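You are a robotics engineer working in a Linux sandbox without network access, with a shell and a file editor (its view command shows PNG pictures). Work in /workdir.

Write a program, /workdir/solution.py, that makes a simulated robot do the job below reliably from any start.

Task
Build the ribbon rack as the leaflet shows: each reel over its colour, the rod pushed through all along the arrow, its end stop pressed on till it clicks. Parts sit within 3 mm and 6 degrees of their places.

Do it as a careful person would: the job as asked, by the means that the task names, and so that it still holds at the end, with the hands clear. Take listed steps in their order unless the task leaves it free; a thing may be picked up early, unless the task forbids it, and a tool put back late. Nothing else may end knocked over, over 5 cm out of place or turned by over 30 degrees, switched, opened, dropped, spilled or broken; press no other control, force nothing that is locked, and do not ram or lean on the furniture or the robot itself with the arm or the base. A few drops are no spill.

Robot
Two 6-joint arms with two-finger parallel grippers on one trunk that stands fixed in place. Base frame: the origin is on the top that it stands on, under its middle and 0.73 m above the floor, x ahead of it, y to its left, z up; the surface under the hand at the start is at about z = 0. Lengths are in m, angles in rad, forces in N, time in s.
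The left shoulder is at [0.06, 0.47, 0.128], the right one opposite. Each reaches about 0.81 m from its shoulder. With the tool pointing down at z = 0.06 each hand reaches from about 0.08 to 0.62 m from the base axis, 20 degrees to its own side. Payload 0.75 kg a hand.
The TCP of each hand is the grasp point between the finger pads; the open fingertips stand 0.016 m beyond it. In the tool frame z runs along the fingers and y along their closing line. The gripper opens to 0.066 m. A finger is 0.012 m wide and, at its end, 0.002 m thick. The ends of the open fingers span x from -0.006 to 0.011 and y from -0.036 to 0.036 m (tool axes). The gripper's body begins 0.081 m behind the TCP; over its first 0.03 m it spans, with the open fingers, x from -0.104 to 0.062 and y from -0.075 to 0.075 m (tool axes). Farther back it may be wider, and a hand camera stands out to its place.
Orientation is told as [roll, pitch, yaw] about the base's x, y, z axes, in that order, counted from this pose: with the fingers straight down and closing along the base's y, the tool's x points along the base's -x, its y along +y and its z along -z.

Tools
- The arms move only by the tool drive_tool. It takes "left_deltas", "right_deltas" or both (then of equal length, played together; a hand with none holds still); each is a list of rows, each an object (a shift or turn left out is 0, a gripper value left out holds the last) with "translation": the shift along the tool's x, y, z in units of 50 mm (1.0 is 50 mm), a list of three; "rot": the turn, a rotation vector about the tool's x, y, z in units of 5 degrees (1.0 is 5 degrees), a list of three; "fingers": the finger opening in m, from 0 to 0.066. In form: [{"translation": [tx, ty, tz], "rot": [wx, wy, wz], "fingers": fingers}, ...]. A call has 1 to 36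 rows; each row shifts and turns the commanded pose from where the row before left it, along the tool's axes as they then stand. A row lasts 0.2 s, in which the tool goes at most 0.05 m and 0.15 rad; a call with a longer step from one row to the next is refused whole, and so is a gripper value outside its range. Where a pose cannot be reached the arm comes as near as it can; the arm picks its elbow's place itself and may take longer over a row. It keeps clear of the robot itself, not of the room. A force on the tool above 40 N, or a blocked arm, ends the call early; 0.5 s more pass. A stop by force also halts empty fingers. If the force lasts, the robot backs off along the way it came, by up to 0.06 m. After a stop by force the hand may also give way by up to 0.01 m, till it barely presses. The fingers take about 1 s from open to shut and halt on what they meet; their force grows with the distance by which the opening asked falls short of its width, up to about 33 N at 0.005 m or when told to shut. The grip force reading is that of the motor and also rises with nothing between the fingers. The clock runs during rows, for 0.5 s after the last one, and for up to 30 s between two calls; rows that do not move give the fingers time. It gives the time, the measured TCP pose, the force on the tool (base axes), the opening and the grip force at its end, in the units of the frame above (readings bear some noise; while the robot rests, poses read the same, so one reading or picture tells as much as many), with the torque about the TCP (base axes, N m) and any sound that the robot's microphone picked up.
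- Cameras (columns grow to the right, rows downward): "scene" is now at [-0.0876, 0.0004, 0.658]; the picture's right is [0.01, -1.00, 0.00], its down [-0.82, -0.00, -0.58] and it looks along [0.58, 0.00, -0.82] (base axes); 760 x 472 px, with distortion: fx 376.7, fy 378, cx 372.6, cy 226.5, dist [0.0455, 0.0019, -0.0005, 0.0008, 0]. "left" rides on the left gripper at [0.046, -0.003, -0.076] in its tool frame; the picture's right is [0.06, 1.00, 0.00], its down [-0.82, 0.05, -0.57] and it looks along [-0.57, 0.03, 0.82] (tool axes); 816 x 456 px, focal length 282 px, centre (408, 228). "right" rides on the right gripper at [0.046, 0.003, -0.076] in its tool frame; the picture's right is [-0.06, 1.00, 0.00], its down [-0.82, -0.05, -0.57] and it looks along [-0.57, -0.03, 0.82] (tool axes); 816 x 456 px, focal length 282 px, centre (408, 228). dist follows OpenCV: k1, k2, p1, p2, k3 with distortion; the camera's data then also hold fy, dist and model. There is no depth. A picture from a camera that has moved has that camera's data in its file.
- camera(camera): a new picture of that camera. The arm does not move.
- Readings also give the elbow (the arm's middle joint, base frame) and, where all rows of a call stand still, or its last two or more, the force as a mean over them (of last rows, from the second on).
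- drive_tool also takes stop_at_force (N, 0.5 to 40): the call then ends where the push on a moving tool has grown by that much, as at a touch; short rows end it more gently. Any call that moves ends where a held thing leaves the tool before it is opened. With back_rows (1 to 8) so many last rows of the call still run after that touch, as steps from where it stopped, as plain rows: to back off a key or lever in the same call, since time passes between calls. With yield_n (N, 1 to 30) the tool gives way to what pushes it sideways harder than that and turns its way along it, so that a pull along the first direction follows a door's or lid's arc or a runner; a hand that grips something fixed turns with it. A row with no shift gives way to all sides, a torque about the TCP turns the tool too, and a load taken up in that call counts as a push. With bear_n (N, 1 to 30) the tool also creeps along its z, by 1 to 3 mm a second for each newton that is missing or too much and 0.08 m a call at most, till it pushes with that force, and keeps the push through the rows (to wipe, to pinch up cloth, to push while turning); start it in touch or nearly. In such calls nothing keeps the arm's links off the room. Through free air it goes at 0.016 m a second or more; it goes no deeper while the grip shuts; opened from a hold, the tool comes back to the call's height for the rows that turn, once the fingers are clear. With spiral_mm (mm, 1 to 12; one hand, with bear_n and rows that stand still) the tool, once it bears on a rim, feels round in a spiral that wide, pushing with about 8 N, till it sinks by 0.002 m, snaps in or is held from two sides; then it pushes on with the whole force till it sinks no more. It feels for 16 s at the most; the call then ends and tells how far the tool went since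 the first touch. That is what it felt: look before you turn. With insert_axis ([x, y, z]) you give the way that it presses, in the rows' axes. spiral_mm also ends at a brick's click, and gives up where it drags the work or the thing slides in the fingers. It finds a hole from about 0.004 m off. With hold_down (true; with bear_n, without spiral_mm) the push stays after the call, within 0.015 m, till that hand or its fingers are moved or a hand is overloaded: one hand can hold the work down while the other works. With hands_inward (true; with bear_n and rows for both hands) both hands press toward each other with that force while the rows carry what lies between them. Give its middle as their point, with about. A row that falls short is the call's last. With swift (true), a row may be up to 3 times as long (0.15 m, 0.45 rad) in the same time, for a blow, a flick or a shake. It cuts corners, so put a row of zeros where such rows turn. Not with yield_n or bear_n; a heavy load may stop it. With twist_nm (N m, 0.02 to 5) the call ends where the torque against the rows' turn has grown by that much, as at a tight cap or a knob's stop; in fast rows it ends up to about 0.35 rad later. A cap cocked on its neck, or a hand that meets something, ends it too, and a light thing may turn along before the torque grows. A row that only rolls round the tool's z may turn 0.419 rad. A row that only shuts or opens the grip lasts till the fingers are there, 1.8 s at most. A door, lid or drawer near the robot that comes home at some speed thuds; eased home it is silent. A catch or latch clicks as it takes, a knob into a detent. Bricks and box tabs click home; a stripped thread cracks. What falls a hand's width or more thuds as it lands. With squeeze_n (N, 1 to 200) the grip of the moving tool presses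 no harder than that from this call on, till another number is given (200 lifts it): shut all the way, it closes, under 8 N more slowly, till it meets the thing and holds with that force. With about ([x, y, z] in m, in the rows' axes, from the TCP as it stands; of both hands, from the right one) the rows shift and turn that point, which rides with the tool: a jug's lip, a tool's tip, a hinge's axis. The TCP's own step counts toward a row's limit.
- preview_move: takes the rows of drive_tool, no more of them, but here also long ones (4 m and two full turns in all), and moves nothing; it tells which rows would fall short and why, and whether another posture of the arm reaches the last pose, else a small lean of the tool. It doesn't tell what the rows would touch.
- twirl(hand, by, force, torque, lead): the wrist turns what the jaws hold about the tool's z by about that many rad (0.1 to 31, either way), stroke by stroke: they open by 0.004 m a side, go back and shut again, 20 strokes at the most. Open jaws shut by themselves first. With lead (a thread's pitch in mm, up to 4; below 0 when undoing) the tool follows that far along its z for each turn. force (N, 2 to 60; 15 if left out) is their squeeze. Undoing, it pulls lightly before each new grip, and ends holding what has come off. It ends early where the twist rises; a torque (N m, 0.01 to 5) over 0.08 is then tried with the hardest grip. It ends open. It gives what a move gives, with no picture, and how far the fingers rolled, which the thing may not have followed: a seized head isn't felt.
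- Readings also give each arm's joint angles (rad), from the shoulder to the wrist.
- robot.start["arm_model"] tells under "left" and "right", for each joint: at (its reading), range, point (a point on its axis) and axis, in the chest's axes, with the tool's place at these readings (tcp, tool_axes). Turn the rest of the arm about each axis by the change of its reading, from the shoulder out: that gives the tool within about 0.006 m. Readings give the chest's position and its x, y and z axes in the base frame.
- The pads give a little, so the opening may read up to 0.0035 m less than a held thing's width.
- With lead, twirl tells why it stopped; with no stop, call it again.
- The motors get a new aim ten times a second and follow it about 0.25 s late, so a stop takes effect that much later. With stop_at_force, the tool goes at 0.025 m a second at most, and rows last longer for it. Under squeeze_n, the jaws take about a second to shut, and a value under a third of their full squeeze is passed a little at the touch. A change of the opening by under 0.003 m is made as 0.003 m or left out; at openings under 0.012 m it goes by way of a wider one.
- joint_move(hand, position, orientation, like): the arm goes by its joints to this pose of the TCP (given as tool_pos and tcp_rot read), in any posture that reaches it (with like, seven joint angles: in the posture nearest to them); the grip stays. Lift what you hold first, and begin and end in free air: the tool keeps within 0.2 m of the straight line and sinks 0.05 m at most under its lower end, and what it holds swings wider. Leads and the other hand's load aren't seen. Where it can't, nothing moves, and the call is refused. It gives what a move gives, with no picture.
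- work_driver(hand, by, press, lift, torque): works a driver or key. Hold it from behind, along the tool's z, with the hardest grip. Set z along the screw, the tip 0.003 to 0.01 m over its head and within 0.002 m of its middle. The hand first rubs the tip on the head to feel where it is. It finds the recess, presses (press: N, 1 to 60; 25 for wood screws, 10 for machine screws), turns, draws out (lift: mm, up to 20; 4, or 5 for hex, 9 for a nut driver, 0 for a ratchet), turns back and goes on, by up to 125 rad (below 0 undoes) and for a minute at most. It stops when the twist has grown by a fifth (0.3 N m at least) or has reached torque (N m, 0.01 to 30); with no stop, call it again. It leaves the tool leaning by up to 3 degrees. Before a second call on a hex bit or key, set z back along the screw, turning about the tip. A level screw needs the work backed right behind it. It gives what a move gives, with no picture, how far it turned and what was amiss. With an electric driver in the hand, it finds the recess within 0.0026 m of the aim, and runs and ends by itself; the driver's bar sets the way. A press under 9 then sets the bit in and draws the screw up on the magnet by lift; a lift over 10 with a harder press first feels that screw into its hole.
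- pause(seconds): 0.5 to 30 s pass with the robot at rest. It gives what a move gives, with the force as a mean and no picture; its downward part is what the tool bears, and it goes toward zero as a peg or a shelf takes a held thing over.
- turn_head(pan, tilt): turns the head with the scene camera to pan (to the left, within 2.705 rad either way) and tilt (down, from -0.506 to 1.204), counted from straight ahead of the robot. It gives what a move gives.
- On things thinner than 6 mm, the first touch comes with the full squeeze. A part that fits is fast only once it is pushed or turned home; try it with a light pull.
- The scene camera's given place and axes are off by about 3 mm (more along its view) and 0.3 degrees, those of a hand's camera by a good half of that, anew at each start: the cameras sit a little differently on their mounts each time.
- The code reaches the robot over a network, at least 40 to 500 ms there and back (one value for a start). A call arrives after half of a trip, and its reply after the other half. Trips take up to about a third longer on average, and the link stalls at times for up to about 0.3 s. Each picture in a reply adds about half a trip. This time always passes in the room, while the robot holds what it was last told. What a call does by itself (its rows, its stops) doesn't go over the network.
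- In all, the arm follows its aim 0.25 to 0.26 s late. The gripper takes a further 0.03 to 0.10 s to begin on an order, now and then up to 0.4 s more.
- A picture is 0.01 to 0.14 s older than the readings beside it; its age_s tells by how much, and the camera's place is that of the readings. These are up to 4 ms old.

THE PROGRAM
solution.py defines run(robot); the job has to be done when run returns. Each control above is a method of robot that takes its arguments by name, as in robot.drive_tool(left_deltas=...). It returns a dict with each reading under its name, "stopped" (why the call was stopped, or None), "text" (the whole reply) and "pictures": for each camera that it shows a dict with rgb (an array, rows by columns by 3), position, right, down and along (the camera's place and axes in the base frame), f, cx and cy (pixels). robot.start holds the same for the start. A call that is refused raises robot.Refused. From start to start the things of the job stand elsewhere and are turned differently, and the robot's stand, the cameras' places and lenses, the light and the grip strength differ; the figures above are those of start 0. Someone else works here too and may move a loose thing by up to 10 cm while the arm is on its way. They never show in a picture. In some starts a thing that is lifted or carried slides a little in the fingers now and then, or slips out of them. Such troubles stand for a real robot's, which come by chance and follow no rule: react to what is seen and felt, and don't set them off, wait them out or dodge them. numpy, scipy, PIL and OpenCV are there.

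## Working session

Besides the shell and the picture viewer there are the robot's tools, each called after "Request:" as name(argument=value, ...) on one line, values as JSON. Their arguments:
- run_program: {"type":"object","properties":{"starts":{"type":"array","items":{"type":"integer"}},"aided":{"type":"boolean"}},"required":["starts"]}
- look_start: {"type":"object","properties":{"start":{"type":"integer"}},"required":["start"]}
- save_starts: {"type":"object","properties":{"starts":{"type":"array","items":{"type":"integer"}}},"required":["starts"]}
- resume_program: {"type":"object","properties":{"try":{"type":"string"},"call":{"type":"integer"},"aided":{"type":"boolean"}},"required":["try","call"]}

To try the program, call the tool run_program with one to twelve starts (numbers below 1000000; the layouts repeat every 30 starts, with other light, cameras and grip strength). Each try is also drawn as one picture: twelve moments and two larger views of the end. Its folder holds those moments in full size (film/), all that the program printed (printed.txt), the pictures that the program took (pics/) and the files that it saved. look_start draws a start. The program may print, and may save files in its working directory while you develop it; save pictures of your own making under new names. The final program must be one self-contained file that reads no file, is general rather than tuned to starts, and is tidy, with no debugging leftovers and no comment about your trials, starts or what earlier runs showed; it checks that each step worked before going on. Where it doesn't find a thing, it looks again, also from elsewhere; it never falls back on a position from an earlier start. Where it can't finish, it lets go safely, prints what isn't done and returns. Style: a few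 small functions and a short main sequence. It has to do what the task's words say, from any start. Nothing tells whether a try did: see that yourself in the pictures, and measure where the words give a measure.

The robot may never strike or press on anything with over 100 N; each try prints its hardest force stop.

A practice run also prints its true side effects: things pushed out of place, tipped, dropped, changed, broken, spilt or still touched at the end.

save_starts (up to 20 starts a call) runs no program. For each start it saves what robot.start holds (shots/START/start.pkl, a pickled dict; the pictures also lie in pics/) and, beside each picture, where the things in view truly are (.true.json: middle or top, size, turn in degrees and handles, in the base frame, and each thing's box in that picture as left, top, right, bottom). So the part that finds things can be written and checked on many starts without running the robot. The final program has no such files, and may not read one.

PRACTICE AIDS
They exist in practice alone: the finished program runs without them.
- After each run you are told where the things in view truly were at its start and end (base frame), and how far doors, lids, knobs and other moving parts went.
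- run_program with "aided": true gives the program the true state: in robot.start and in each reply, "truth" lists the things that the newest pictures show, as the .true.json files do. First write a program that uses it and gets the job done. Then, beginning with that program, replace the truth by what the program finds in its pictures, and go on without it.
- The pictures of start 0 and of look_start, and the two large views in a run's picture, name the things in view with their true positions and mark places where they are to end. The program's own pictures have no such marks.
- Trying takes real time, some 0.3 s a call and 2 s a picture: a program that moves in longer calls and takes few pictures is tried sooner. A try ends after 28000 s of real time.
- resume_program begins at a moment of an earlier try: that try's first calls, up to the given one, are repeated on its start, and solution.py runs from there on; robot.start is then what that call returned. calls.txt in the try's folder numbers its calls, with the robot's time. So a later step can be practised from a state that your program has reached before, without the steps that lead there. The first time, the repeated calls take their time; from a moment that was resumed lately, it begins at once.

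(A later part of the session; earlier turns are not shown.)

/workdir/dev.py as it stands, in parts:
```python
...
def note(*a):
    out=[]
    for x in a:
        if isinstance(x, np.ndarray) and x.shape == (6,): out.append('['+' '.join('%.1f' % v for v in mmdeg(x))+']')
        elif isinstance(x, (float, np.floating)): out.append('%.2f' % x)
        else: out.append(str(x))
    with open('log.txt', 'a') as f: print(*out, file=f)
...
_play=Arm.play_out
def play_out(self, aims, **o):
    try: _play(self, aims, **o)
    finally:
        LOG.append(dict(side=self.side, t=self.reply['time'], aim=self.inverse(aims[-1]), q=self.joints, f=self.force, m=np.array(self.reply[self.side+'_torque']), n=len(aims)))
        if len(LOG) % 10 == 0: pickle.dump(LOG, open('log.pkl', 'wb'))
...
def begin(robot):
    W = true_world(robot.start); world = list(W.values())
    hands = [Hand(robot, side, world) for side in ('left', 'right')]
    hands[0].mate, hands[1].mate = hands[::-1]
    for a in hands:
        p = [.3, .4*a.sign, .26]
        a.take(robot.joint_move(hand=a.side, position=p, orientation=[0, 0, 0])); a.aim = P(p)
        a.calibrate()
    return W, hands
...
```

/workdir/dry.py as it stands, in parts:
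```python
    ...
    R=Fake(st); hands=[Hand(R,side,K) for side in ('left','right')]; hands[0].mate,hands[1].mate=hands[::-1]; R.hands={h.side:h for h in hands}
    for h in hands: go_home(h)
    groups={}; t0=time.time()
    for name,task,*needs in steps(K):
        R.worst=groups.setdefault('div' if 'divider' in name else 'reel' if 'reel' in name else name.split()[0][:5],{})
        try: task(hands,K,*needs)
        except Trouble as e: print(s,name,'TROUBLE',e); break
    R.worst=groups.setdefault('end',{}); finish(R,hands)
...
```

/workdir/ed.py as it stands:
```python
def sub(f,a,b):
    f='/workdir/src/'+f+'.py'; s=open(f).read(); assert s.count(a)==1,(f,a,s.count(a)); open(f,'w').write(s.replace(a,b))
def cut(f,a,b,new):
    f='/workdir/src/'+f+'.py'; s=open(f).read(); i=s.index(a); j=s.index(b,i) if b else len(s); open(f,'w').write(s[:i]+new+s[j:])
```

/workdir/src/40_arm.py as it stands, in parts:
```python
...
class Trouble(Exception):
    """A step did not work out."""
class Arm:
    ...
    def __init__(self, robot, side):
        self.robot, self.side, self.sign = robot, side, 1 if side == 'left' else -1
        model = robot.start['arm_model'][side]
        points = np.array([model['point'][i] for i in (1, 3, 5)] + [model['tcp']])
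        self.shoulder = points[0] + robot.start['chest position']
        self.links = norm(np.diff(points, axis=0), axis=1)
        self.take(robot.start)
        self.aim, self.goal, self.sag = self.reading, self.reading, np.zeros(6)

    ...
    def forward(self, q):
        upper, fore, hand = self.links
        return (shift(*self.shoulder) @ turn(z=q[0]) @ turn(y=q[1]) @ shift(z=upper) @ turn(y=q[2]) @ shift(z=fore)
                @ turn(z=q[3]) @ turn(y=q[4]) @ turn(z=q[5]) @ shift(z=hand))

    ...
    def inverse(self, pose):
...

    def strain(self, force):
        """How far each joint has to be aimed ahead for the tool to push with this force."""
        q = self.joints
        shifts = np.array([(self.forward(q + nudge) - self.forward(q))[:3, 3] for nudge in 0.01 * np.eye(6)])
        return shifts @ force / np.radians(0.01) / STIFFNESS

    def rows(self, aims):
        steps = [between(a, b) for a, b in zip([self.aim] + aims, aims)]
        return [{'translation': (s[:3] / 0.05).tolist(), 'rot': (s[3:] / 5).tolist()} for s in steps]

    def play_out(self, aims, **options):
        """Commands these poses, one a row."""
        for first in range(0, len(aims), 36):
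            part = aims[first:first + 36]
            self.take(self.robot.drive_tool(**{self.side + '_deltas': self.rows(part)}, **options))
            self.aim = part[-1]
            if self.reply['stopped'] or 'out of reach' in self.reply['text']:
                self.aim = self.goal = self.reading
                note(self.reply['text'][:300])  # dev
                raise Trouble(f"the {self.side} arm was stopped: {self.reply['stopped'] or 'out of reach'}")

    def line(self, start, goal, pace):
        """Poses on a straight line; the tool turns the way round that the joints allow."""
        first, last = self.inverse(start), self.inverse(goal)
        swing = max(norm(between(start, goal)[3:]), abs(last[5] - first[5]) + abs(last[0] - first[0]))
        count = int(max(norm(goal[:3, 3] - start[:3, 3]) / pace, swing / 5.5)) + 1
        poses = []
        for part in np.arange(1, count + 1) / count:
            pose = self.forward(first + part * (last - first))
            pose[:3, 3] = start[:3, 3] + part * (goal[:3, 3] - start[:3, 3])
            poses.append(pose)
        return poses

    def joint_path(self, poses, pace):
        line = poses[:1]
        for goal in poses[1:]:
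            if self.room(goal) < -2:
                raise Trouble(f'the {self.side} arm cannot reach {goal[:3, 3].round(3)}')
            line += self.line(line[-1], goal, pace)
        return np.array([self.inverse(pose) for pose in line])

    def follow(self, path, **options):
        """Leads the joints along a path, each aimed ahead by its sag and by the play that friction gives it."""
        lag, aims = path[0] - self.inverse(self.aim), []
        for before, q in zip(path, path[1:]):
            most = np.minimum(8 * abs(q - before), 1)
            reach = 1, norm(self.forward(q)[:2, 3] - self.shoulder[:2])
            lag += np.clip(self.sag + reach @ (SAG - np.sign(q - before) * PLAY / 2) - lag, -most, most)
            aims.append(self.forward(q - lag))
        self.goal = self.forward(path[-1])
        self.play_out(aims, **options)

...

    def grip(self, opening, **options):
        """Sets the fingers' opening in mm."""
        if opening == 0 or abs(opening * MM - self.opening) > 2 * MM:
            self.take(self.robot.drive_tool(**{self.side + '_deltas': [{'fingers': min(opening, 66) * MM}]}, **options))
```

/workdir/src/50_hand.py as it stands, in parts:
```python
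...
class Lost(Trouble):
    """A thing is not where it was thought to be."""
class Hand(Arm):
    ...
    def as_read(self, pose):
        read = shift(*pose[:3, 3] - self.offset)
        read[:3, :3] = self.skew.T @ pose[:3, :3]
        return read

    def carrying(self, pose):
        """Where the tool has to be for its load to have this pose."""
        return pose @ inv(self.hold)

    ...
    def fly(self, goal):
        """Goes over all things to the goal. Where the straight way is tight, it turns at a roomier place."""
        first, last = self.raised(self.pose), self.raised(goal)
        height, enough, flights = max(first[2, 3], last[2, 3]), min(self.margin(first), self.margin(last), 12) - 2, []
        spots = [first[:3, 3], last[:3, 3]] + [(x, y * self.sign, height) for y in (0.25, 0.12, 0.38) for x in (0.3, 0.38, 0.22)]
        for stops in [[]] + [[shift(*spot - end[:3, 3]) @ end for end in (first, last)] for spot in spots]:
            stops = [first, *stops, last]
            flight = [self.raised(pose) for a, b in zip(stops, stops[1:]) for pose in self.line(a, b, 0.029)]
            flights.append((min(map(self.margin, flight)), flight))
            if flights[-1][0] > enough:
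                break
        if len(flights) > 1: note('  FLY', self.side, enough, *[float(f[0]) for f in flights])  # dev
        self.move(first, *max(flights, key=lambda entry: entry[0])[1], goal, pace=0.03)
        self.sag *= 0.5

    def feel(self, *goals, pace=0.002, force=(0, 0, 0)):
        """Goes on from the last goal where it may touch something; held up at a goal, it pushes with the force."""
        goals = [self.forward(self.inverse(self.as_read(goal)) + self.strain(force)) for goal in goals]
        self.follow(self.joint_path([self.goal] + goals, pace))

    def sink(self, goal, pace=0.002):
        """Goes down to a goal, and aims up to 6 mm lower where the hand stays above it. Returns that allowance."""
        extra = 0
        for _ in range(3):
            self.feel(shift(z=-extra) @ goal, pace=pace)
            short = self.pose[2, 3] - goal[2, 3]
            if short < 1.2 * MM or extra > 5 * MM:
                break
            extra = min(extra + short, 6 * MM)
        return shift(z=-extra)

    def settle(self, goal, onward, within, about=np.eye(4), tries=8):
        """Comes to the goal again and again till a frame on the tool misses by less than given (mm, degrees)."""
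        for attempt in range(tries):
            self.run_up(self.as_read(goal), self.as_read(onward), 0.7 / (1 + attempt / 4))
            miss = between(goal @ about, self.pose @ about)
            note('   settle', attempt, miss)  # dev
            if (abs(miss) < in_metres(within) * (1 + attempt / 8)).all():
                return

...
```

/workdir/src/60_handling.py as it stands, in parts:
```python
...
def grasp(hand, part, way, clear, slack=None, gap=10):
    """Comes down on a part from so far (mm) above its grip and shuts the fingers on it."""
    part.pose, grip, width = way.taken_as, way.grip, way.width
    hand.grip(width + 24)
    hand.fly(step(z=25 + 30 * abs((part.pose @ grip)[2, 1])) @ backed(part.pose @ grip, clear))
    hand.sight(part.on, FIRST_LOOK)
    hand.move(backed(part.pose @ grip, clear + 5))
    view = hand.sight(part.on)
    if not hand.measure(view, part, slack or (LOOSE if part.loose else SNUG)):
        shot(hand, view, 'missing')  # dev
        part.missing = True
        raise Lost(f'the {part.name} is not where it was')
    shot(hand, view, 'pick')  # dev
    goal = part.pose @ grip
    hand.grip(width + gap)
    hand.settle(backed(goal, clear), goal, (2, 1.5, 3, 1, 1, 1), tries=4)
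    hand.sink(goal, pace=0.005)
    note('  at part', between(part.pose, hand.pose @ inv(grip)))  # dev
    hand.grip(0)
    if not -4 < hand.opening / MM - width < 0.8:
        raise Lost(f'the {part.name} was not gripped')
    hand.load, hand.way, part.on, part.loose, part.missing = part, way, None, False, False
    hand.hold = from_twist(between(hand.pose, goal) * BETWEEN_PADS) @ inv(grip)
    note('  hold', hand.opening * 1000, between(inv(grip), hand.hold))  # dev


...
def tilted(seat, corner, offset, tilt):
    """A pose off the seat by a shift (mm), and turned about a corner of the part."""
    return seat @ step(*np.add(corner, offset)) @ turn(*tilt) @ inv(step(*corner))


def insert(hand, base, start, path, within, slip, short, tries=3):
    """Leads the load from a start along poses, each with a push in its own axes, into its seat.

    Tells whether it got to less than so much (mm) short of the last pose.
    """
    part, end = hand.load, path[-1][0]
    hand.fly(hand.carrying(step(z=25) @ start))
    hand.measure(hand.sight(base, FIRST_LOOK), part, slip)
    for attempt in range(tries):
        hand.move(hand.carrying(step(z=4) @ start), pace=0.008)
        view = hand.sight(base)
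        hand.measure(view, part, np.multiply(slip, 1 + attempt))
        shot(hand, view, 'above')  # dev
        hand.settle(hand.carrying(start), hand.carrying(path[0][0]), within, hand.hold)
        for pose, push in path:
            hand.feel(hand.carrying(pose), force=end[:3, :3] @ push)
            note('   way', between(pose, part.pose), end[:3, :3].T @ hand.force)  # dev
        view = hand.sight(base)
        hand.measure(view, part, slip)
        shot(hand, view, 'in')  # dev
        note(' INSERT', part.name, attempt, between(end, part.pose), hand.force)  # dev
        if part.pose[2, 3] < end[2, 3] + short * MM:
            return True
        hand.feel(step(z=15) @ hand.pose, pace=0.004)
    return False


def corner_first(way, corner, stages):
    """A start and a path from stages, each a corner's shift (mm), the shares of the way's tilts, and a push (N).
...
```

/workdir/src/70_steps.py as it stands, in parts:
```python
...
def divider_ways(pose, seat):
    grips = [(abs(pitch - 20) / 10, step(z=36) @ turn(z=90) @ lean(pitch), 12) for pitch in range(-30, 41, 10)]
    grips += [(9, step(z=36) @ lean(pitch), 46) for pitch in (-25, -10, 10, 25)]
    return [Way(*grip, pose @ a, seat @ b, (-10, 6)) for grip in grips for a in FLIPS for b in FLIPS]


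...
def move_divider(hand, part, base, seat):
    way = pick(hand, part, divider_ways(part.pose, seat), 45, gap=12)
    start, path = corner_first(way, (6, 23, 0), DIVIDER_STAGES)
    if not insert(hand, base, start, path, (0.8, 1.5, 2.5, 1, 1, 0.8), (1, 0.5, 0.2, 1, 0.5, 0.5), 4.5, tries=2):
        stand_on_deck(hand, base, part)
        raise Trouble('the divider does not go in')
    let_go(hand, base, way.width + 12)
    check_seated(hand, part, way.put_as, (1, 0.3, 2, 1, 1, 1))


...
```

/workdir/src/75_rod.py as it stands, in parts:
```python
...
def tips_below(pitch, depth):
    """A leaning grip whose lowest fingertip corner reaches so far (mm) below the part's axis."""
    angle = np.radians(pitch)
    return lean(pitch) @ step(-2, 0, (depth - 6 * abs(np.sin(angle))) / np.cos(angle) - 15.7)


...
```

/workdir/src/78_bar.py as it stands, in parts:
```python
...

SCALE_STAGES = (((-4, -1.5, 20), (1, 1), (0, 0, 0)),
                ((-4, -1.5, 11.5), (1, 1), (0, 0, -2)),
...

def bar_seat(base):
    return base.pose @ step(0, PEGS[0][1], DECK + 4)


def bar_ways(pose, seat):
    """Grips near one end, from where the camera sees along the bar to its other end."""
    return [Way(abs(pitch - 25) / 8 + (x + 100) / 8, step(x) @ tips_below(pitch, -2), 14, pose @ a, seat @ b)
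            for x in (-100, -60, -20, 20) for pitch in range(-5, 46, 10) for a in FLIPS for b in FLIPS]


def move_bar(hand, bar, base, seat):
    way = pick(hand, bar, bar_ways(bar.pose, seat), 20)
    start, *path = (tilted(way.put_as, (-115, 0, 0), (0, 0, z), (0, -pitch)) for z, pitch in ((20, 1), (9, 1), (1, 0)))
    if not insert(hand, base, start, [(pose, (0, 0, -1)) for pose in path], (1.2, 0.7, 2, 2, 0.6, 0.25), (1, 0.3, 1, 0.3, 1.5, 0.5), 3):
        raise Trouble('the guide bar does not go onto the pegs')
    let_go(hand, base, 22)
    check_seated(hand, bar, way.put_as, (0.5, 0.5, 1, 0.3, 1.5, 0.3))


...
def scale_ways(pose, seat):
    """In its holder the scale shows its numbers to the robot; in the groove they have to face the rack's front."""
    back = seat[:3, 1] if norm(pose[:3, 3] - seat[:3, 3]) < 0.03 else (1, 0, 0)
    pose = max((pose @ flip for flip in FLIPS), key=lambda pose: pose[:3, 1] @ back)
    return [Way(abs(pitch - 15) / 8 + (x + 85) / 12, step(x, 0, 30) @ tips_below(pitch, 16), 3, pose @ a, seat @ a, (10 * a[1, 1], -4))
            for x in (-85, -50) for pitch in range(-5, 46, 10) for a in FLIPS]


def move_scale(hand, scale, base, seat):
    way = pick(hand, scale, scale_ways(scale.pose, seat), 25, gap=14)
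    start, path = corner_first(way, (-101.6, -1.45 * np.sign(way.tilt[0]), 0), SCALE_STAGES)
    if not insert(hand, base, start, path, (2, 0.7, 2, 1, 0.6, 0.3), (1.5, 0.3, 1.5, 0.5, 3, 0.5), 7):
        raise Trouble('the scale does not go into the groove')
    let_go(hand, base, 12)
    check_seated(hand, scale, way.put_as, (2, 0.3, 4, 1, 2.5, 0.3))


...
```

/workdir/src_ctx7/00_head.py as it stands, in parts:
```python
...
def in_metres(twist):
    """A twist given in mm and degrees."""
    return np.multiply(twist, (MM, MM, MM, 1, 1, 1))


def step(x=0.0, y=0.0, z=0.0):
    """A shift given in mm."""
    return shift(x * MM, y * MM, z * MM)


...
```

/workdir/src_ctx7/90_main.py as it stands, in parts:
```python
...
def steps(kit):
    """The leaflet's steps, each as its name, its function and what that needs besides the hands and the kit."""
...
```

View /workdir/v/a.png

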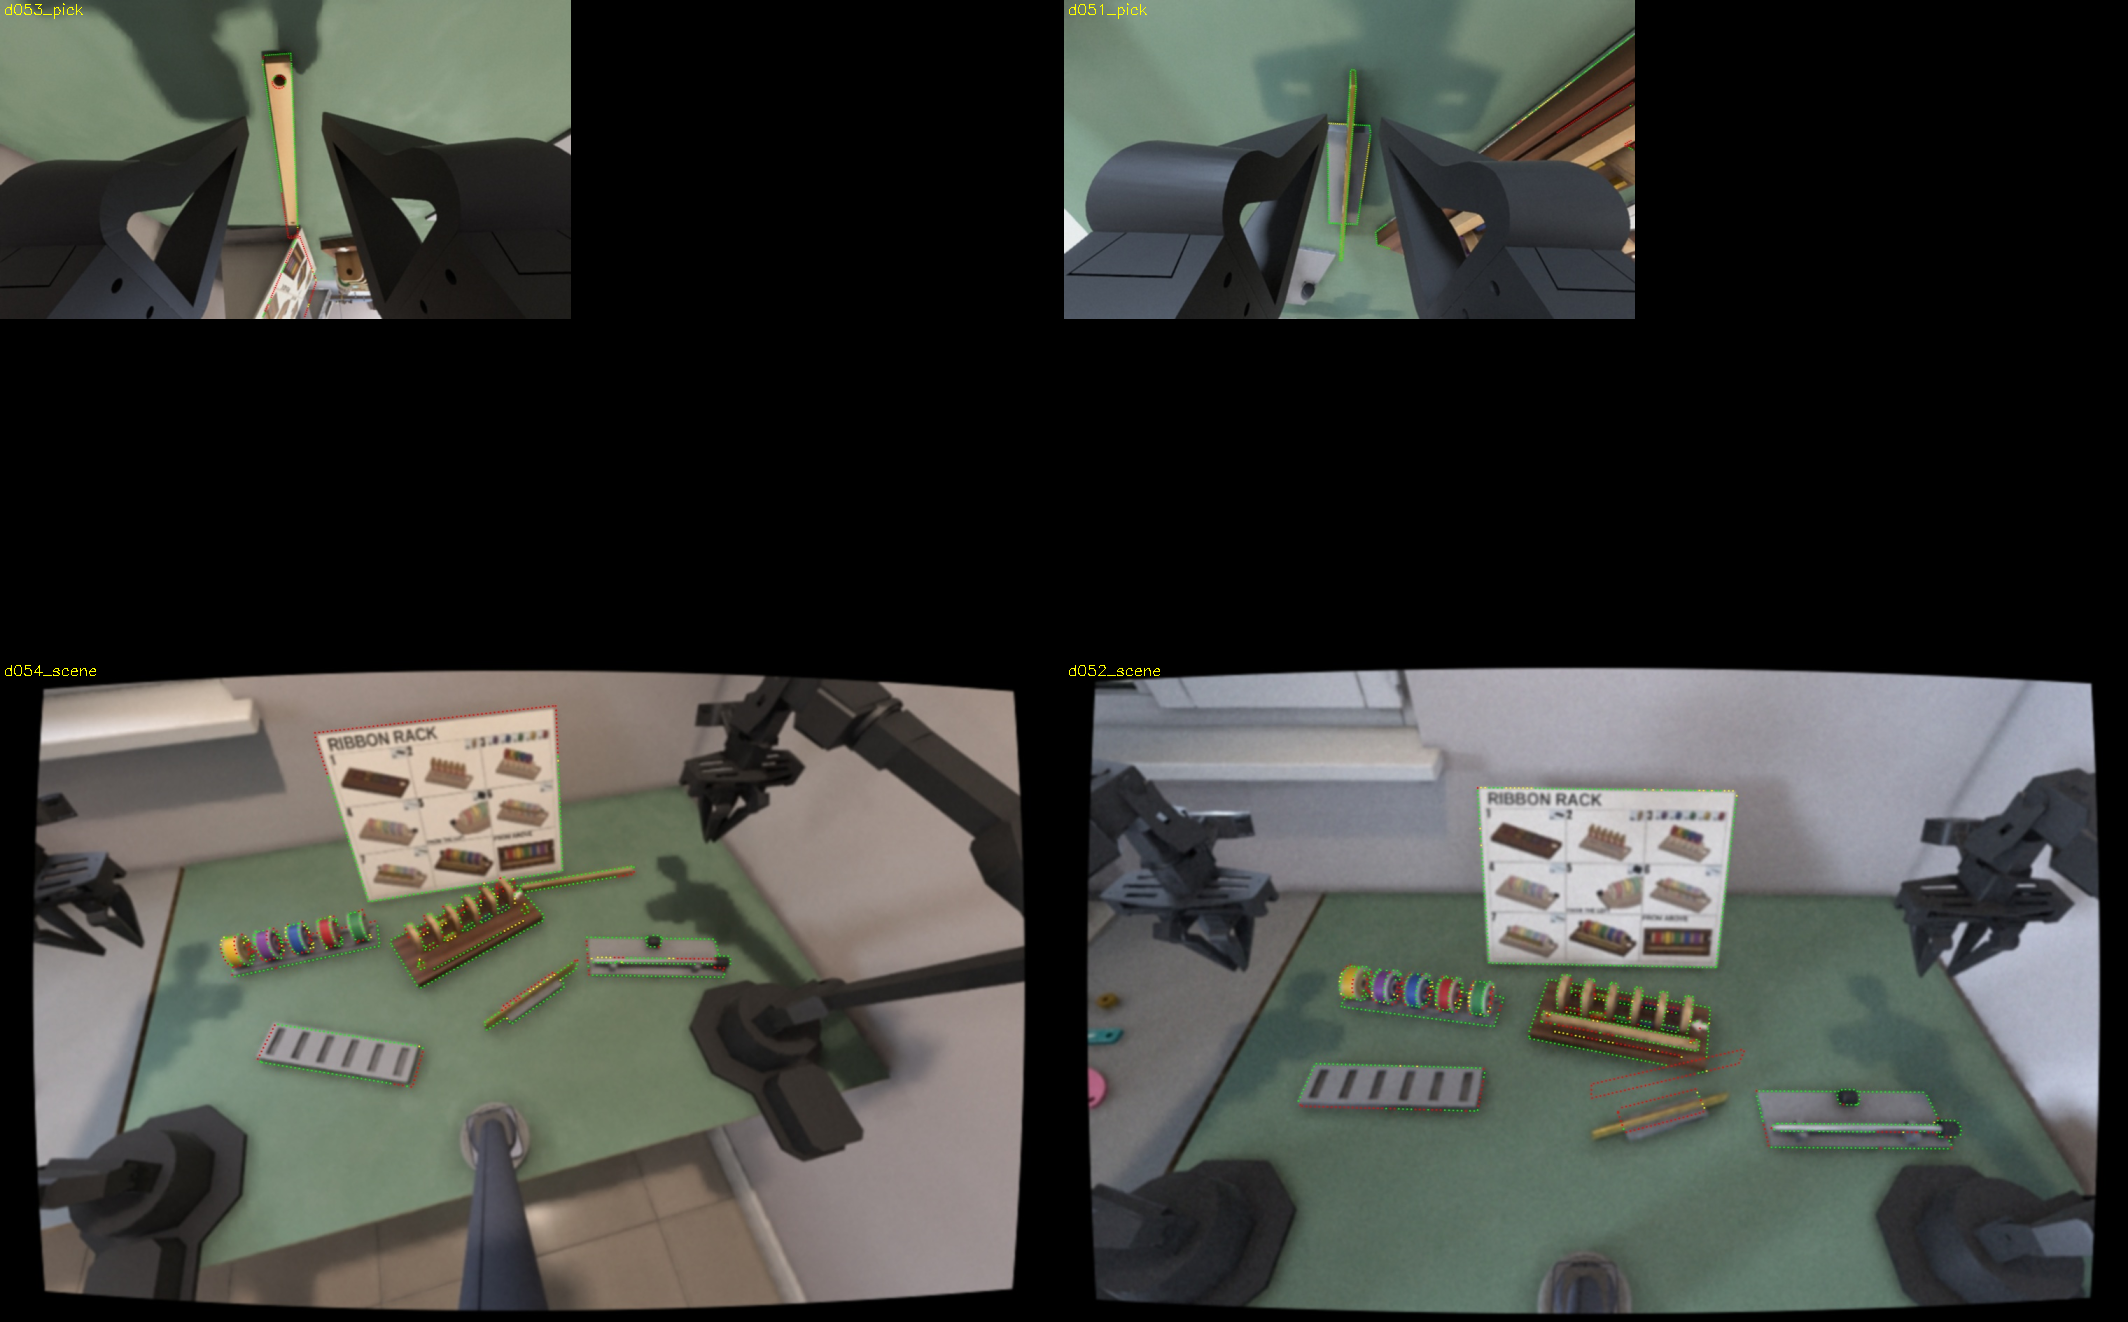

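```bash
cd /workdir && cat > e.py <<'E'
from ed import *
sub('40_arm', "self.aim, self.goal, self.sag = self.reading, self.reading, np.zeros(6)", "self.aim, self.goal, self.trim = self.reading, self.reading, np.zeros((2, 6))")
cut('40_arm', "    def strain(", "    def rows(", '''    def strain(self, force, about=np.eye(4)):
        """How far each joint has to be aimed ahead for a frame on the tool to push with this force."""
        q = self.joints
        shifts = np.array([((self.forward(q + nudge) - self.forward(q)) @ about)[:3, 3] for nudge in 0.01 * np.eye(6)])
        return shifts @ force / np.radians(0.01) / STIFFNESS

''')
sub('40_arm', "        count = int(max(norm(goal[:3, 3] - start[:3, 3]) / pace, swing / 5.5)) + 1\n",
"""        length = max(norm(goal[:3, 3] - start[:3, 3]), abs(last - first)[:3].max() / 200)
        count = int(max(length / pace, swing / 5.5)) + 1
""")
cut('40_arm', "    def follow(", "    def grip(", '''    def follow(self, path, gain=0):
        """Leads the joints along a path, each aimed ahead by its sag and by the play that friction gives it.

        With a gain, what a joint misses at the end trims its lag for the way that it last went.
        """
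        lag, aims = path[0] - self.inverse(self.aim), []
        for before, q in zip(path, path[1:]):
            rising, most = np.int8(q > before), np.minimum(12 * abs(q - before), 1)
            reach = 1, norm(self.forward(q)[:2, 3] - self.shoulder[:2])
            wanted = rising.choose(self.trim) + reach @ (SAG + (0.5 - rising) * PLAY)
            lag += np.clip(wanted - lag, -most, most)
            aims.append(self.forward(q - lag))
        self.goal = self.forward(path[-1])
        self.play_out(aims)
        self.trim[rising, range(6)] += gain * np.clip(self.joints - path[-1], -0.6, 0.6) * (abs(wanted - lag) < 0.05)

    def run_up(self, goal, onward, gain):
        """Backs off, and comes to the goal with each joint moving the way that leads onward."""
        q, now = self.inverse(goal), self.joints
        back = q - np.where(self.inverse(onward) > q, RUN_UP, -RUN_UP)
        self.follow(np.linspace(now, back, int(abs(back - now).max() / 0.8) + 5), gain)
        note('     back', (self.joints - back).round(2).tolist())  # dev
        self.follow(np.linspace(back, q, 7), gain)
        note('     forth', (self.joints - q).round(2).tolist(), self.trim.round(2).tolist())  # dev

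''')
sub('40_arm', "    def play_out(self, aims, **options):", "    def play_out(self, aims):")
sub('40_arm', "self.rows(part)}, **options))", "self.rows(part)}))")
sub('40_arm', "    def grip(self, opening, **options):", "    def grip(self, opening):")
sub('40_arm', "min(opening, 66) * MM}]}, **options))", "min(opening, 66) * MM}]}))")
sub('50_hand', "        self.sag *= 0.5\n", "        self.trim -= self.trim.mean(0) / 2\n")
cut('50_hand', "    def feel(self", "    def sink(", '''    def feel(self, *goals, pace=0.002, force=(0, 0, 0), about=np.eye(4)):
        """Goes on from the last goal where it may touch something. Held up at a goal, it pushes with the force."""
        goals = [self.forward(self.inverse(self.as_read(goal)) + self.strain(force, about)) for goal in goals]
        self.follow(self.joint_path([self.goal] + goals, pace))

''')
sub('50_hand', "about=np.eye(4), tries=8):", "about=np.eye(4), tries=range(1, 8)):")
cut('50_hand', "        for attempt in range(tries):\n            self.run_up", "            self.run_up", "        for attempt in range(tries.stop):\n")
sub('50_hand', "            if (abs(miss) < in_metres(within)", "            if attempt in tries and (abs(miss) < in_metres(within)")
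sub('60_handling', "(2, 1.5, 3, 1, 1, 1), tries=4)", "(2, 1.5, 3, 1, 1, 1), tries=range(4))")
sub('60_handling', "        raise Lost(f'the {part.name} was not gripped')", "        note('  opening', hand.opening * 1000)  # dev\n        raise Lost(f'the {part.name} was not gripped')")
sub('60_handling', "def insert(hand, base, start, path, within, slip, short, tries=3):", "def insert(hand, base, start, path, within, slip, short, corner=(0, 0, 0), tries=3):")
sub('60_handling', "hand.carrying(path[0][0]), within, hand.hold)", "hand.carrying(path[0][0]), within, hand.hold @ step(*corner))")
sub('60_handling', "force=end[:3, :3] @ push)", "force=end[:3, :3] @ push, about=hand.hold @ step(*corner))")
sub('70_steps', "seat @ b, (-10, 6))", "seat @ b, (-7, 6))")
sub('70_steps', "4.5, tries=2)", "4.5, (6, 23, 0), tries=2)")
cut('78_bar', "SCALE_STAGES", "def bar_seat", '''SCALE_STAGES = (((-4, -1.5, 21), (1, 1), (0, 0, 0)),
                ((-4, -1.5, 9.5), (1, 1), (0, 0, -1)),
                ((-4, 0.5, 9), (1, 1), (0, 1.5, -1)),
                ((0.7, 0, 6.5), (0.3, 1), (2.5, 0.3, -0.5)),
                ((0.7, 0, 5), (0, 0), (2, 0, 0)),
                ((0, 0, 0.5), (0, 0), (0, 0, 0)))


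''')
cut('78_bar', '    """Grips near one end', "def move_bar", '''    """Grips near the middle, where the bar cannot swing down between the pads."""
    return [Way(abs(pitch - 25) / 8 + abs(x) / 4, step(x) @ tips_below(pitch, -2), 14, pose @ a, seat @ b)
            for x in (0, -20, 20, -45) for pitch in range(-5, 46, 10) for a in FLIPS for b in FLIPS]


''')
sub('78_bar', "(tilted(way.put_as, (-115, 0, 0), (0, 0, z), (0, -pitch)) for z, pitch in ((20, 1), (9, 1), (1, 0)))", "(way.put_as @ step(z=z) for z in (23, 9, 1))")
sub('78_bar', "(x + 85) / 12, step(x, 0, 30) @ tips_below(pitch, 16), 3, pose @ a, seat @ a, (10 * a[1, 1], -4))\n            for x in (-85, -50)", "abs(x) / 5, step(x, 0, 30) @ tips_below(pitch, 15), 3, pose @ a, seat @ a, (10 * a[1, 1], -3))\n            for x in (0, -25, 25, -50)")
cut('78_bar', "    start, path = corner_first(way, (-101.6", "        raise Trouble('the scale", '''    corner = -101.6, -1.45 * np.sign(way.tilt[0]), 0
    start, path = corner_first(way, corner, SCALE_STAGES)
    if not insert(hand, base, start, path, (2, 0.8, 2, 1, 0.6, 0.3), (0.01, 0.3, 0.01, 0.5, 0.01, 0.5), 5, corner):
''')
E
python3 e.py; sed -i 's/def play_out(self, aims, \*\*o):/def play_out(self, aims):/; s/try: _play(self, aims, \*\*o)/try: _play(self, aims)/' dev.py
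python3 - <<'E'
s=open('/workdir/dev.py').read()
s=s.replace("    hands[0].mate, hands[1].mate = hands[::-1]\n    return W, hands\n\nSIGHTS","    for h in hands:\n        if not hasattr(h, 'trim'): h.trim = np.array([h.sag, h.sag])\n    hands[0].mate, hands[1].mate = hands[::-1]\n    return W, hands\n\nSIGHTS")
open('/workdir/dev.py','w').write(s)
s=open('/workdir/dry.py').read()
s=s.replace("    for name,task,*needs in steps(K):\n","    S=steps(K)\n    if os.environ.get('LAST'): S=S[-2:]\n    for name,task,*needs in S:\n")
open('/workdir/dry.py','w').write(s)
E
time (seq 0 29 | LAST=1 V=1 xargs -P 2 -n 15 python3 dry.py 2>&1 | grep -v "PLAN" | cut -c1-200)
```

```text
0 leaf 0.49 0.12 -90 wall -0.60 0.61 rows 332 |  | fly 0 2s
15 leaf 0.48 -0.05 -93 wall -0.61 0.60 rows 373 |  | fly 0 2s
 WAY right 16.0 0.0 3.0 14 [3.0, 27.0, 105.0, 34.0, 46.0, -97.0] [57.0, 40.0, 77.0, 12.0, 40.0, -27.0]
 WAY left 16.0 0.0 2.7 3 [-66.0, 33.0, 88.0, -15.0, 49.0, 56.0] [-57.0, 43.0, 69.0, -13.0, 58.0, 53.0]
1 leaf 0.51 0.01 -88 wall -0.65 0.55 rows 274 |  | fly 0 2s
 WAY right 16.0 0.0 3.0 14 [38.0, 32.0, 97.0, -19.0, 70.0, 143.0] [53.0, 38.0, 80.0, 27.0, 52.0, -74.0]
 WAY left 16.0 0.0 2.7 3 [-77.0, 33.0, 89.0, 3.0, 44.0, -10.0] [-65.0, 45.0, 65.0, -1.0, 54.0, 4.0]
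16 leaf 0.48 -0.04 -90 wall -0.65 0.56 rows 356 |  | fly 0 2s
 WAY right 16.0 0.0 3.0 14 [6.0, 27.0, 105.0, 34.0, 44.0, -93.0] [48.0, 37.0, 83.0, 26.0, 47.0, -64.0]
 WAY right 16.0 0.0 2.7 3 [64.0, 30.0, 93.0, 15.0, 47.0, -55.0] [54.0, 38.0, 78.0, 13.0, 53.0, -50.0]
2 leaf 0.46 -0.00 -86 wall -0.61 0.60 rows 335 |  | fly 0 2s
 WAY right 16.0 0.0 3.0 14 [1.0, 41.0, 80.0, 22.0, 73.0, -130.0] [53.0, 31.0, 92.0, 17.0, 35.0, -35.0]
 WAY left 13.3 0.0 2.7 3 [-73.0, 40.0, 76.0, -14.0, 55.0, 60.0] [-61.0, 54.0, 50.0, -11.0, 65.0, 47.0]
17 leaf 0.49 -0.13 -91 wall -0.66 0.54 rows 403 |  | fly 1 3s
 WAY right 16.0 0.0 3.0 14 [3.0, 40.0, 83.0, 26.0, 67.0, -119.0] [58.0, 36.0, 83.0, 22.0, 42.0, -50.0]
 WAY left 16.0 0.0 2.7 3 [-75.0, 37.0, 82.0, -4.0, 47.0, 15.0] [-64.0, 41.0, 74.0, -7.0, 52.0, 26.0]
3 leaf 0.53 -0.05 -90 wall -0.66 0.55 rows 289 |  | fly 1 2s
 WAY right 14.8 0.0 3.0 14 [7.0, 24.0, 110.0, -27.0, 27.0, 52.0] [48.0, 34.0, 87.0, 27.0, 45.0, -66.0]
  FLY right 10 -0.4 4.9 4.4 16.0
 WAY right 16.0 0.0 2.7 3 [72.0, 46.0, 66.0, -9.0, 80.0, 147.0] [61.0, 50.0, 57.0, -9.0, 85.0, 146.0]
18 leaf 0.50 -0.00 -91 wall -0.65 0.55 rows 293 |  | fly 1 2s
 WAY right 16.0 0.0 3.0 14 [15.0, 32.0, 96.0, -30.0, 38.0, 70.0] [52.0, 35.0, 86.0, 7.0, 35.0, -15.0]
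  FLY right 10 -0.4 6.8 16.0
 WAY right 16.0 0.0 2.7 3 [70.0, 34.0, 87.0, 9.0, 46.0, -32.0] [55.0, 40.0, 74.0, 2.0, 50.0, -8.0]
4 leaf 0.53 -0.06 -91 wall -0.66 0.55 rows 434 | guide:free=19() | fly 1 2s
 WAY right 16.0 0.0 3.0 14 [1.0, 34.0, 92.0, 30.0, 41.0, -71.0] [47.0, 33.0, 89.0, 25.0, 42.0, -58.0]
  FLY right 10 0.3 16.0
 WAY right 16.0 0.0 2.7 3 [68.0, 26.0, 100.0, 8.0, 41.0, -27.0] [53.0, 35.0, 83.0, 12.0, 50.0, -43.0]
19 leaf 0.51 -0.01 -95 wall -0.60 0.60 rows 355 |  | fly 0 2s
 WAY right 16.0 0.0 3.0 14 [18.0, 45.0, 73.0, -23.0, 74.0, 125.0] [44.0, 40.0, 78.0, 27.0, 54.0, -76.0]
  FLY right 10 9.5 12.4
 WAY right 16.0 0.0 2.7 3 [70.0, 33.0, 87.0, -11.0, 70.0, 141.0] [58.0, 52.0, 54.0, -11.0, 85.0, 135.0]
5 leaf 0.53 -0.03 -91 wall -0.60 0.60 rows 354 |  | fly 0 2s
 WAY right 16.0 0.0 3.0 14 [28.0, 33.0, 95.0, -23.0, 68.0, 134.0] [56.0, 43.0, 73.0, 7.0, 40.0, -15.0]
 WAY left 16.0 0.0 2.7 3 [-72.0, 41.0, 75.0, -5.0, 50.0, 16.0] [-53.0, 48.0, 61.0, -15.0, 65.0, 67.0]
6 leaf 0.45 -0.02 -87 wall -0.65 0.55 rows 295 |  | fly 1 1s
 WAY right 16.0 0.0 3.0 14 [42.0, 28.0, 103.0, -29.0, 59.0, 121.0] [51.0, 41.0, 75.0, 19.0, 44.0, -43.0]
 WAY left 16.0 0.0 2.7 3 [-70.0, 45.0, 68.0, 0.0, 52.0, -1.0] [-56.0, 50.0, 57.0, -11.0, 62.0, 45.0]
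20 leaf 0.50 0.07 -91 wall -0.59 0.60 rows 327 |  | fly 1 3s
 WAY right 14.8 1.2 3.0 14 [28.0, 33.0, 92.0, -4.0, 40.0, 11.0] [54.0, 49.0, 58.0, 10.0, 61.0, -40.0]
  FLY right 10 -0.8 6.7 0.1 16.0
 WAY left 16.0 0.0 2.7 3 [-68.0, 36.0, 84.0, -16.0, 54.0, 67.0] [-56.0, 46.0, 65.0, -10.0, 57.0, 39.0]
21 leaf 0.47 -0.19 -79 wall -0.65 0.55 rows 355 |  | fly 1 2s
 WAY right 14.8 1.2 3.0 14 [10.0, 34.0, 91.0, 4.0, 41.0, -12.0] [55.0, 35.0, 84.0, 10.0, 49.0, -34.0]
  FLY right 10 -0.8 -0.7 -0.8 13.8
 WAY right 16.0 0.0 2.7 3 [71.0, 22.0, 105.0, -2.0, 38.0, 6.0] [58.0, 34.0, 85.0, 9.0, 48.0, -32.0]
7 leaf 0.52 -0.03 -88 wall -0.66 0.55 rows 336 |  | fly 0 2s
 WAY right 13.5 2.5 3.0 14 [95.0, 5.0, 131.0, -2.0, 39.0, 13.0] [60.0, 46.0, 64.0, -3.0, 75.0, 150.0]
  FLY right 10 -2.1 -2.6 3.1 16.0
 WAY right 16.0 0.0 2.7 3 [64.0, 24.0, 102.0, 7.0, 40.0, -23.0] [57.0, 34.0, 85.0, 11.0, 49.0, -39.0]
22 leaf 0.52 -0.14 -90 wall -0.66 0.55 rows 322 | guide:free=18() | fly 1 2s
 WAY right 16.0 0.0 3.0 14 [35.0, 26.0, 107.0, -33.0, 33.0, 69.0] [46.0, 40.0, 77.0, 27.0, 51.0, -70.0]
 WAY right 16.0 0.0 2.7 3 [73.0, 24.0, 103.0, -7.0, 39.0, 24.0] [51.0, 41.0, 74.0, 14.0, 56.0, -57.0]
8 leaf 0.52 -0.14 -92 wall -0.65 0.55 rows 348 |  | fly 0 3s
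 WAY right 9.1 0.0 3.0 14 [9.0, 37.0, 89.0, -6.0, 30.0, 12.0] [50.0, 35.0, 86.0, 24.0, 43.0, -57.0]
  FLY right 10 -0.8 -0.9 -0.8 -0.6 -0.9 -0.7 -0.7 -0.9 -0.7 13.9
 WAY right 16.0 0.0 2.7 3 [63.0, 26.0, 100.0, 11.0, 42.0, -36.0] [55.0, 37.0, 80.0, 11.0, 51.0, -42.0]
23 leaf 0.45 -0.03 -92 wall -0.61 0.60 rows 331 |  | fly 0 2s
 WAY right 16.0 0.0 3.0 14 [36.0, 20.0, 116.0, -26.0, 59.0, 134.0] [49.0, 37.0, 82.0, 25.0, 46.0, -62.0]
 WAY left 16.0 0.0 2.7 3 [-65.0, 38.0, 79.0, -15.0, 55.0, 63.0] [-61.0, 52.0, 54.0, -7.0, 60.0, 26.0]
9 leaf 0.52 -0.03 -91 wall -0.65 0.55 rows 287 |  | fly 0 2s
 WAY right 16.0 0.0 3.0 14 [0.0, 21.0, 115.0, 34.0, 48.0, -110.0] [57.0, 39.0, 78.0, 18.0, 42.0, -40.0]
 WAY left 16.0 0.0 2.7 3 [-73.0, 46.0, 66.0, -7.0, 54.0, 27.0] [-60.0, 41.0, 74.0, -10.0, 54.0, 39.0]
24 leaf 0.39 0.04 -92 wall -0.66 0.65 rows 327 |  | fly 1 2s
 WAY right 16.0 0.0 3.0 14 [17.0, 41.0, 81.0, -24.0, 71.0, 125.0] [50.0, 35.0, 85.0, 19.0, 39.0, -41.0]
 WAY right 16.0 0.0 2.7 3 [58.0, 24.0, 102.0, 16.0, 44.0, -57.0] [54.0, 39.0, 76.0, 8.0, 51.0, -28.0]
10 leaf 0.48 0.00 -90 wall -0.61 0.61 rows 333 |  | fly 1 2s
 WAY right 16.0 0.0 3.0 14 [28.0, 8.0, 132.0, -41.0, 31.0, 87.0] [61.0, 29.0, 95.0, 18.0, 34.0, -38.0]
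  FLY right 10 8.7 16.0
 WAY right 2.1 10.0 2.7 3 [75.0, 33.0, 87.0, 13.0, 49.0, -50.0] [63.0, 26.0, 99.0, 8.0, 42.0, -28.0]
25 leaf 0.50 -0.08 -92 wall -0.66 0.56 rows 309 |  | fly 1 2s
 WAY right 16.0 0.0 3.0 14 [26.0, 40.0, 83.0, -28.0, 64.0, 112.0] [61.0, 39.0, 78.0, 4.0, 38.0, -9.0]
  FLY right 10 2.9 3.4 -15.7 16.0
 WAY right 16.0 0.0 2.7 3 [75.0, 27.0, 97.0, 6.0, 41.0, -20.0] [64.0, 46.0, 65.0, 1.0, 54.0, -4.0]
11 leaf 0.51 -0.09 -89 wall -0.66 0.55 rows 341 |  | fly 1 2s
 WAY right 15.1 0.0 3.0 14 [-8.0, 21.0, 115.0, 31.0, 27.0, -60.0] [52.0, 37.0, 83.0, 15.0, 38.0, -33.0]
  FLY right 10 8.9 16.0
 WAY right 16.0 0.0 2.7 3 [65.0, 39.0, 78.0, 14.0, 54.0, -58.0] [56.0, 41.0, 73.0, 6.0, 52.0, -22.0]
26 leaf 0.51 0.03 -89 wall -0.65 0.55 rows 326 |  | fly 0 2s
 WAY right 16.0 0.0 3.0 14 [11.0, 34.0, 92.0, -29.0, 40.0, 69.0] [48.0, 40.0, 76.0, 21.0, 45.0, -48.0]
  FLY right 10 -0.9 6.2 6.4 16.0
 WAY right 16.0 0.0 2.7 3 [68.0, 31.0, 91.0, -3.0, 43.0, 10.0] [53.0, 44.0, 68.0, 9.0, 55.0, -36.0]
12 leaf 0.51 -0.10 -92 wall -0.66 0.55 rows 426 |  | fly 0 2s
 WAY right 16.0 0.0 3.0 14 [23.0, 45.0, 74.0, -21.0, 76.0, 131.0] [47.0, 38.0, 81.0, 22.0, 43.0, -50.0]
 WAY right 16.0 0.0 2.7 3 [69.0, 32.0, 89.0, -2.0, 43.0, 5.0] [52.0, 41.0, 74.0, 10.0, 53.0, -37.0]
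27 leaf 0.50 -0.00 -85 wall -0.61 0.61 rows 338 |  | fly 0 2s
 WAY right 16.0 0.0 3.0 14 [1.0, 23.0, 110.0, 31.0, 54.0, -119.0] [43.0, 47.0, 65.0, 25.0, 57.0, -70.0]
 WAY right 2.1 5.0 2.7 3 [69.0, 41.0, 74.0, -5.0, 79.0, 164.0] [44.0, 51.0, 55.0, 14.0, 66.0, -62.0]
13 leaf 0.51 0.02 -96 wall -0.61 0.60 rows 353 |  | fly 1 2s
 WAY right 16.0 0.0 3.0 14 [-3.0, 35.0, 91.0, 28.0, 62.0, -117.0] [54.0, 40.0, 77.0, 23.0, 46.0, -56.0]
 WAY left 16.0 0.0 2.7 3 [-70.0, 43.0, 70.0, -6.0, 52.0, 21.0] [-61.0, 44.0, 68.0, -7.0, 54.0, 27.0]
28 leaf 0.50 -0.02 -85 wall -0.65 0.55 rows 297 |  | fly 0 2s
 WAY right 16.0 0.0 3.0 14 [17.0, 27.0, 104.0, -30.0, 32.0, 62.0] [52.0, 40.0, 77.0, 25.0, 49.0, -63.0]
  FLY right 10 2.6 16.0
 WAY left 16.0 0.0 2.7 3 [-67.0, 33.0, 87.0, -12.0, 47.0, 42.0] [-61.0, 47.0, 64.0, -6.0, 56.0, 22.0]
14 scale TROUBLE the left arm cannot reach [ 0.106 -0.057  0.125]
14 leaf 0.42 -0.12 -91 wall -0.64 0.55 rows 199 |  | fly 0 2s
 WAY right 16.0 0.0 3.0 14 [2.0, 22.0, 113.0, 32.0, 53.0, -118.0] [50.0, 33.0, 89.0, 28.0, 47.0, -72.0]
 WAY left -5.5 0.0 2.7 3 [-87.0, 65.0, 30.0, 5.0, 99.0, -159.0] [-62.0, 53.0, 51.0, -4.0, 61.0, 14.0]
 WAY right 16.0 0.0 3.0 14 [-5.0, 47.0, 71.0, 24.0, 75.0, -122.0] [49.0, 38.0, 81.0, 25.0, 47.0, -63.0]
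 WAY right 16.0 0.0 2.7 3 [58.0, 26.0, 100.0, 16.0, 46.0, -63.0] [54.0, 40.0, 76.0, 12.0, 54.0, -49.0]
29 leaf 0.47 -0.10 -91 wall -0.65 0.55 rows 290 |  | fly 0 1s
 WAY right 16.0 0.0 3.0 14 [0.0, 27.0, 105.0, 31.0, 55.0, -114.0] [49.0, 32.0, 90.0, 26.0, 42.0, -60.0]
 WAY right 16.0 0.0 2.7 3 [66.0, 32.0, 90.0, 11.0, 46.0, -38.0] [55.0, 35.0, 84.0, 12.0, 50.0, -44.0]
real	0m38.776s
user	1m13.027s
sys	0m1.781s
```

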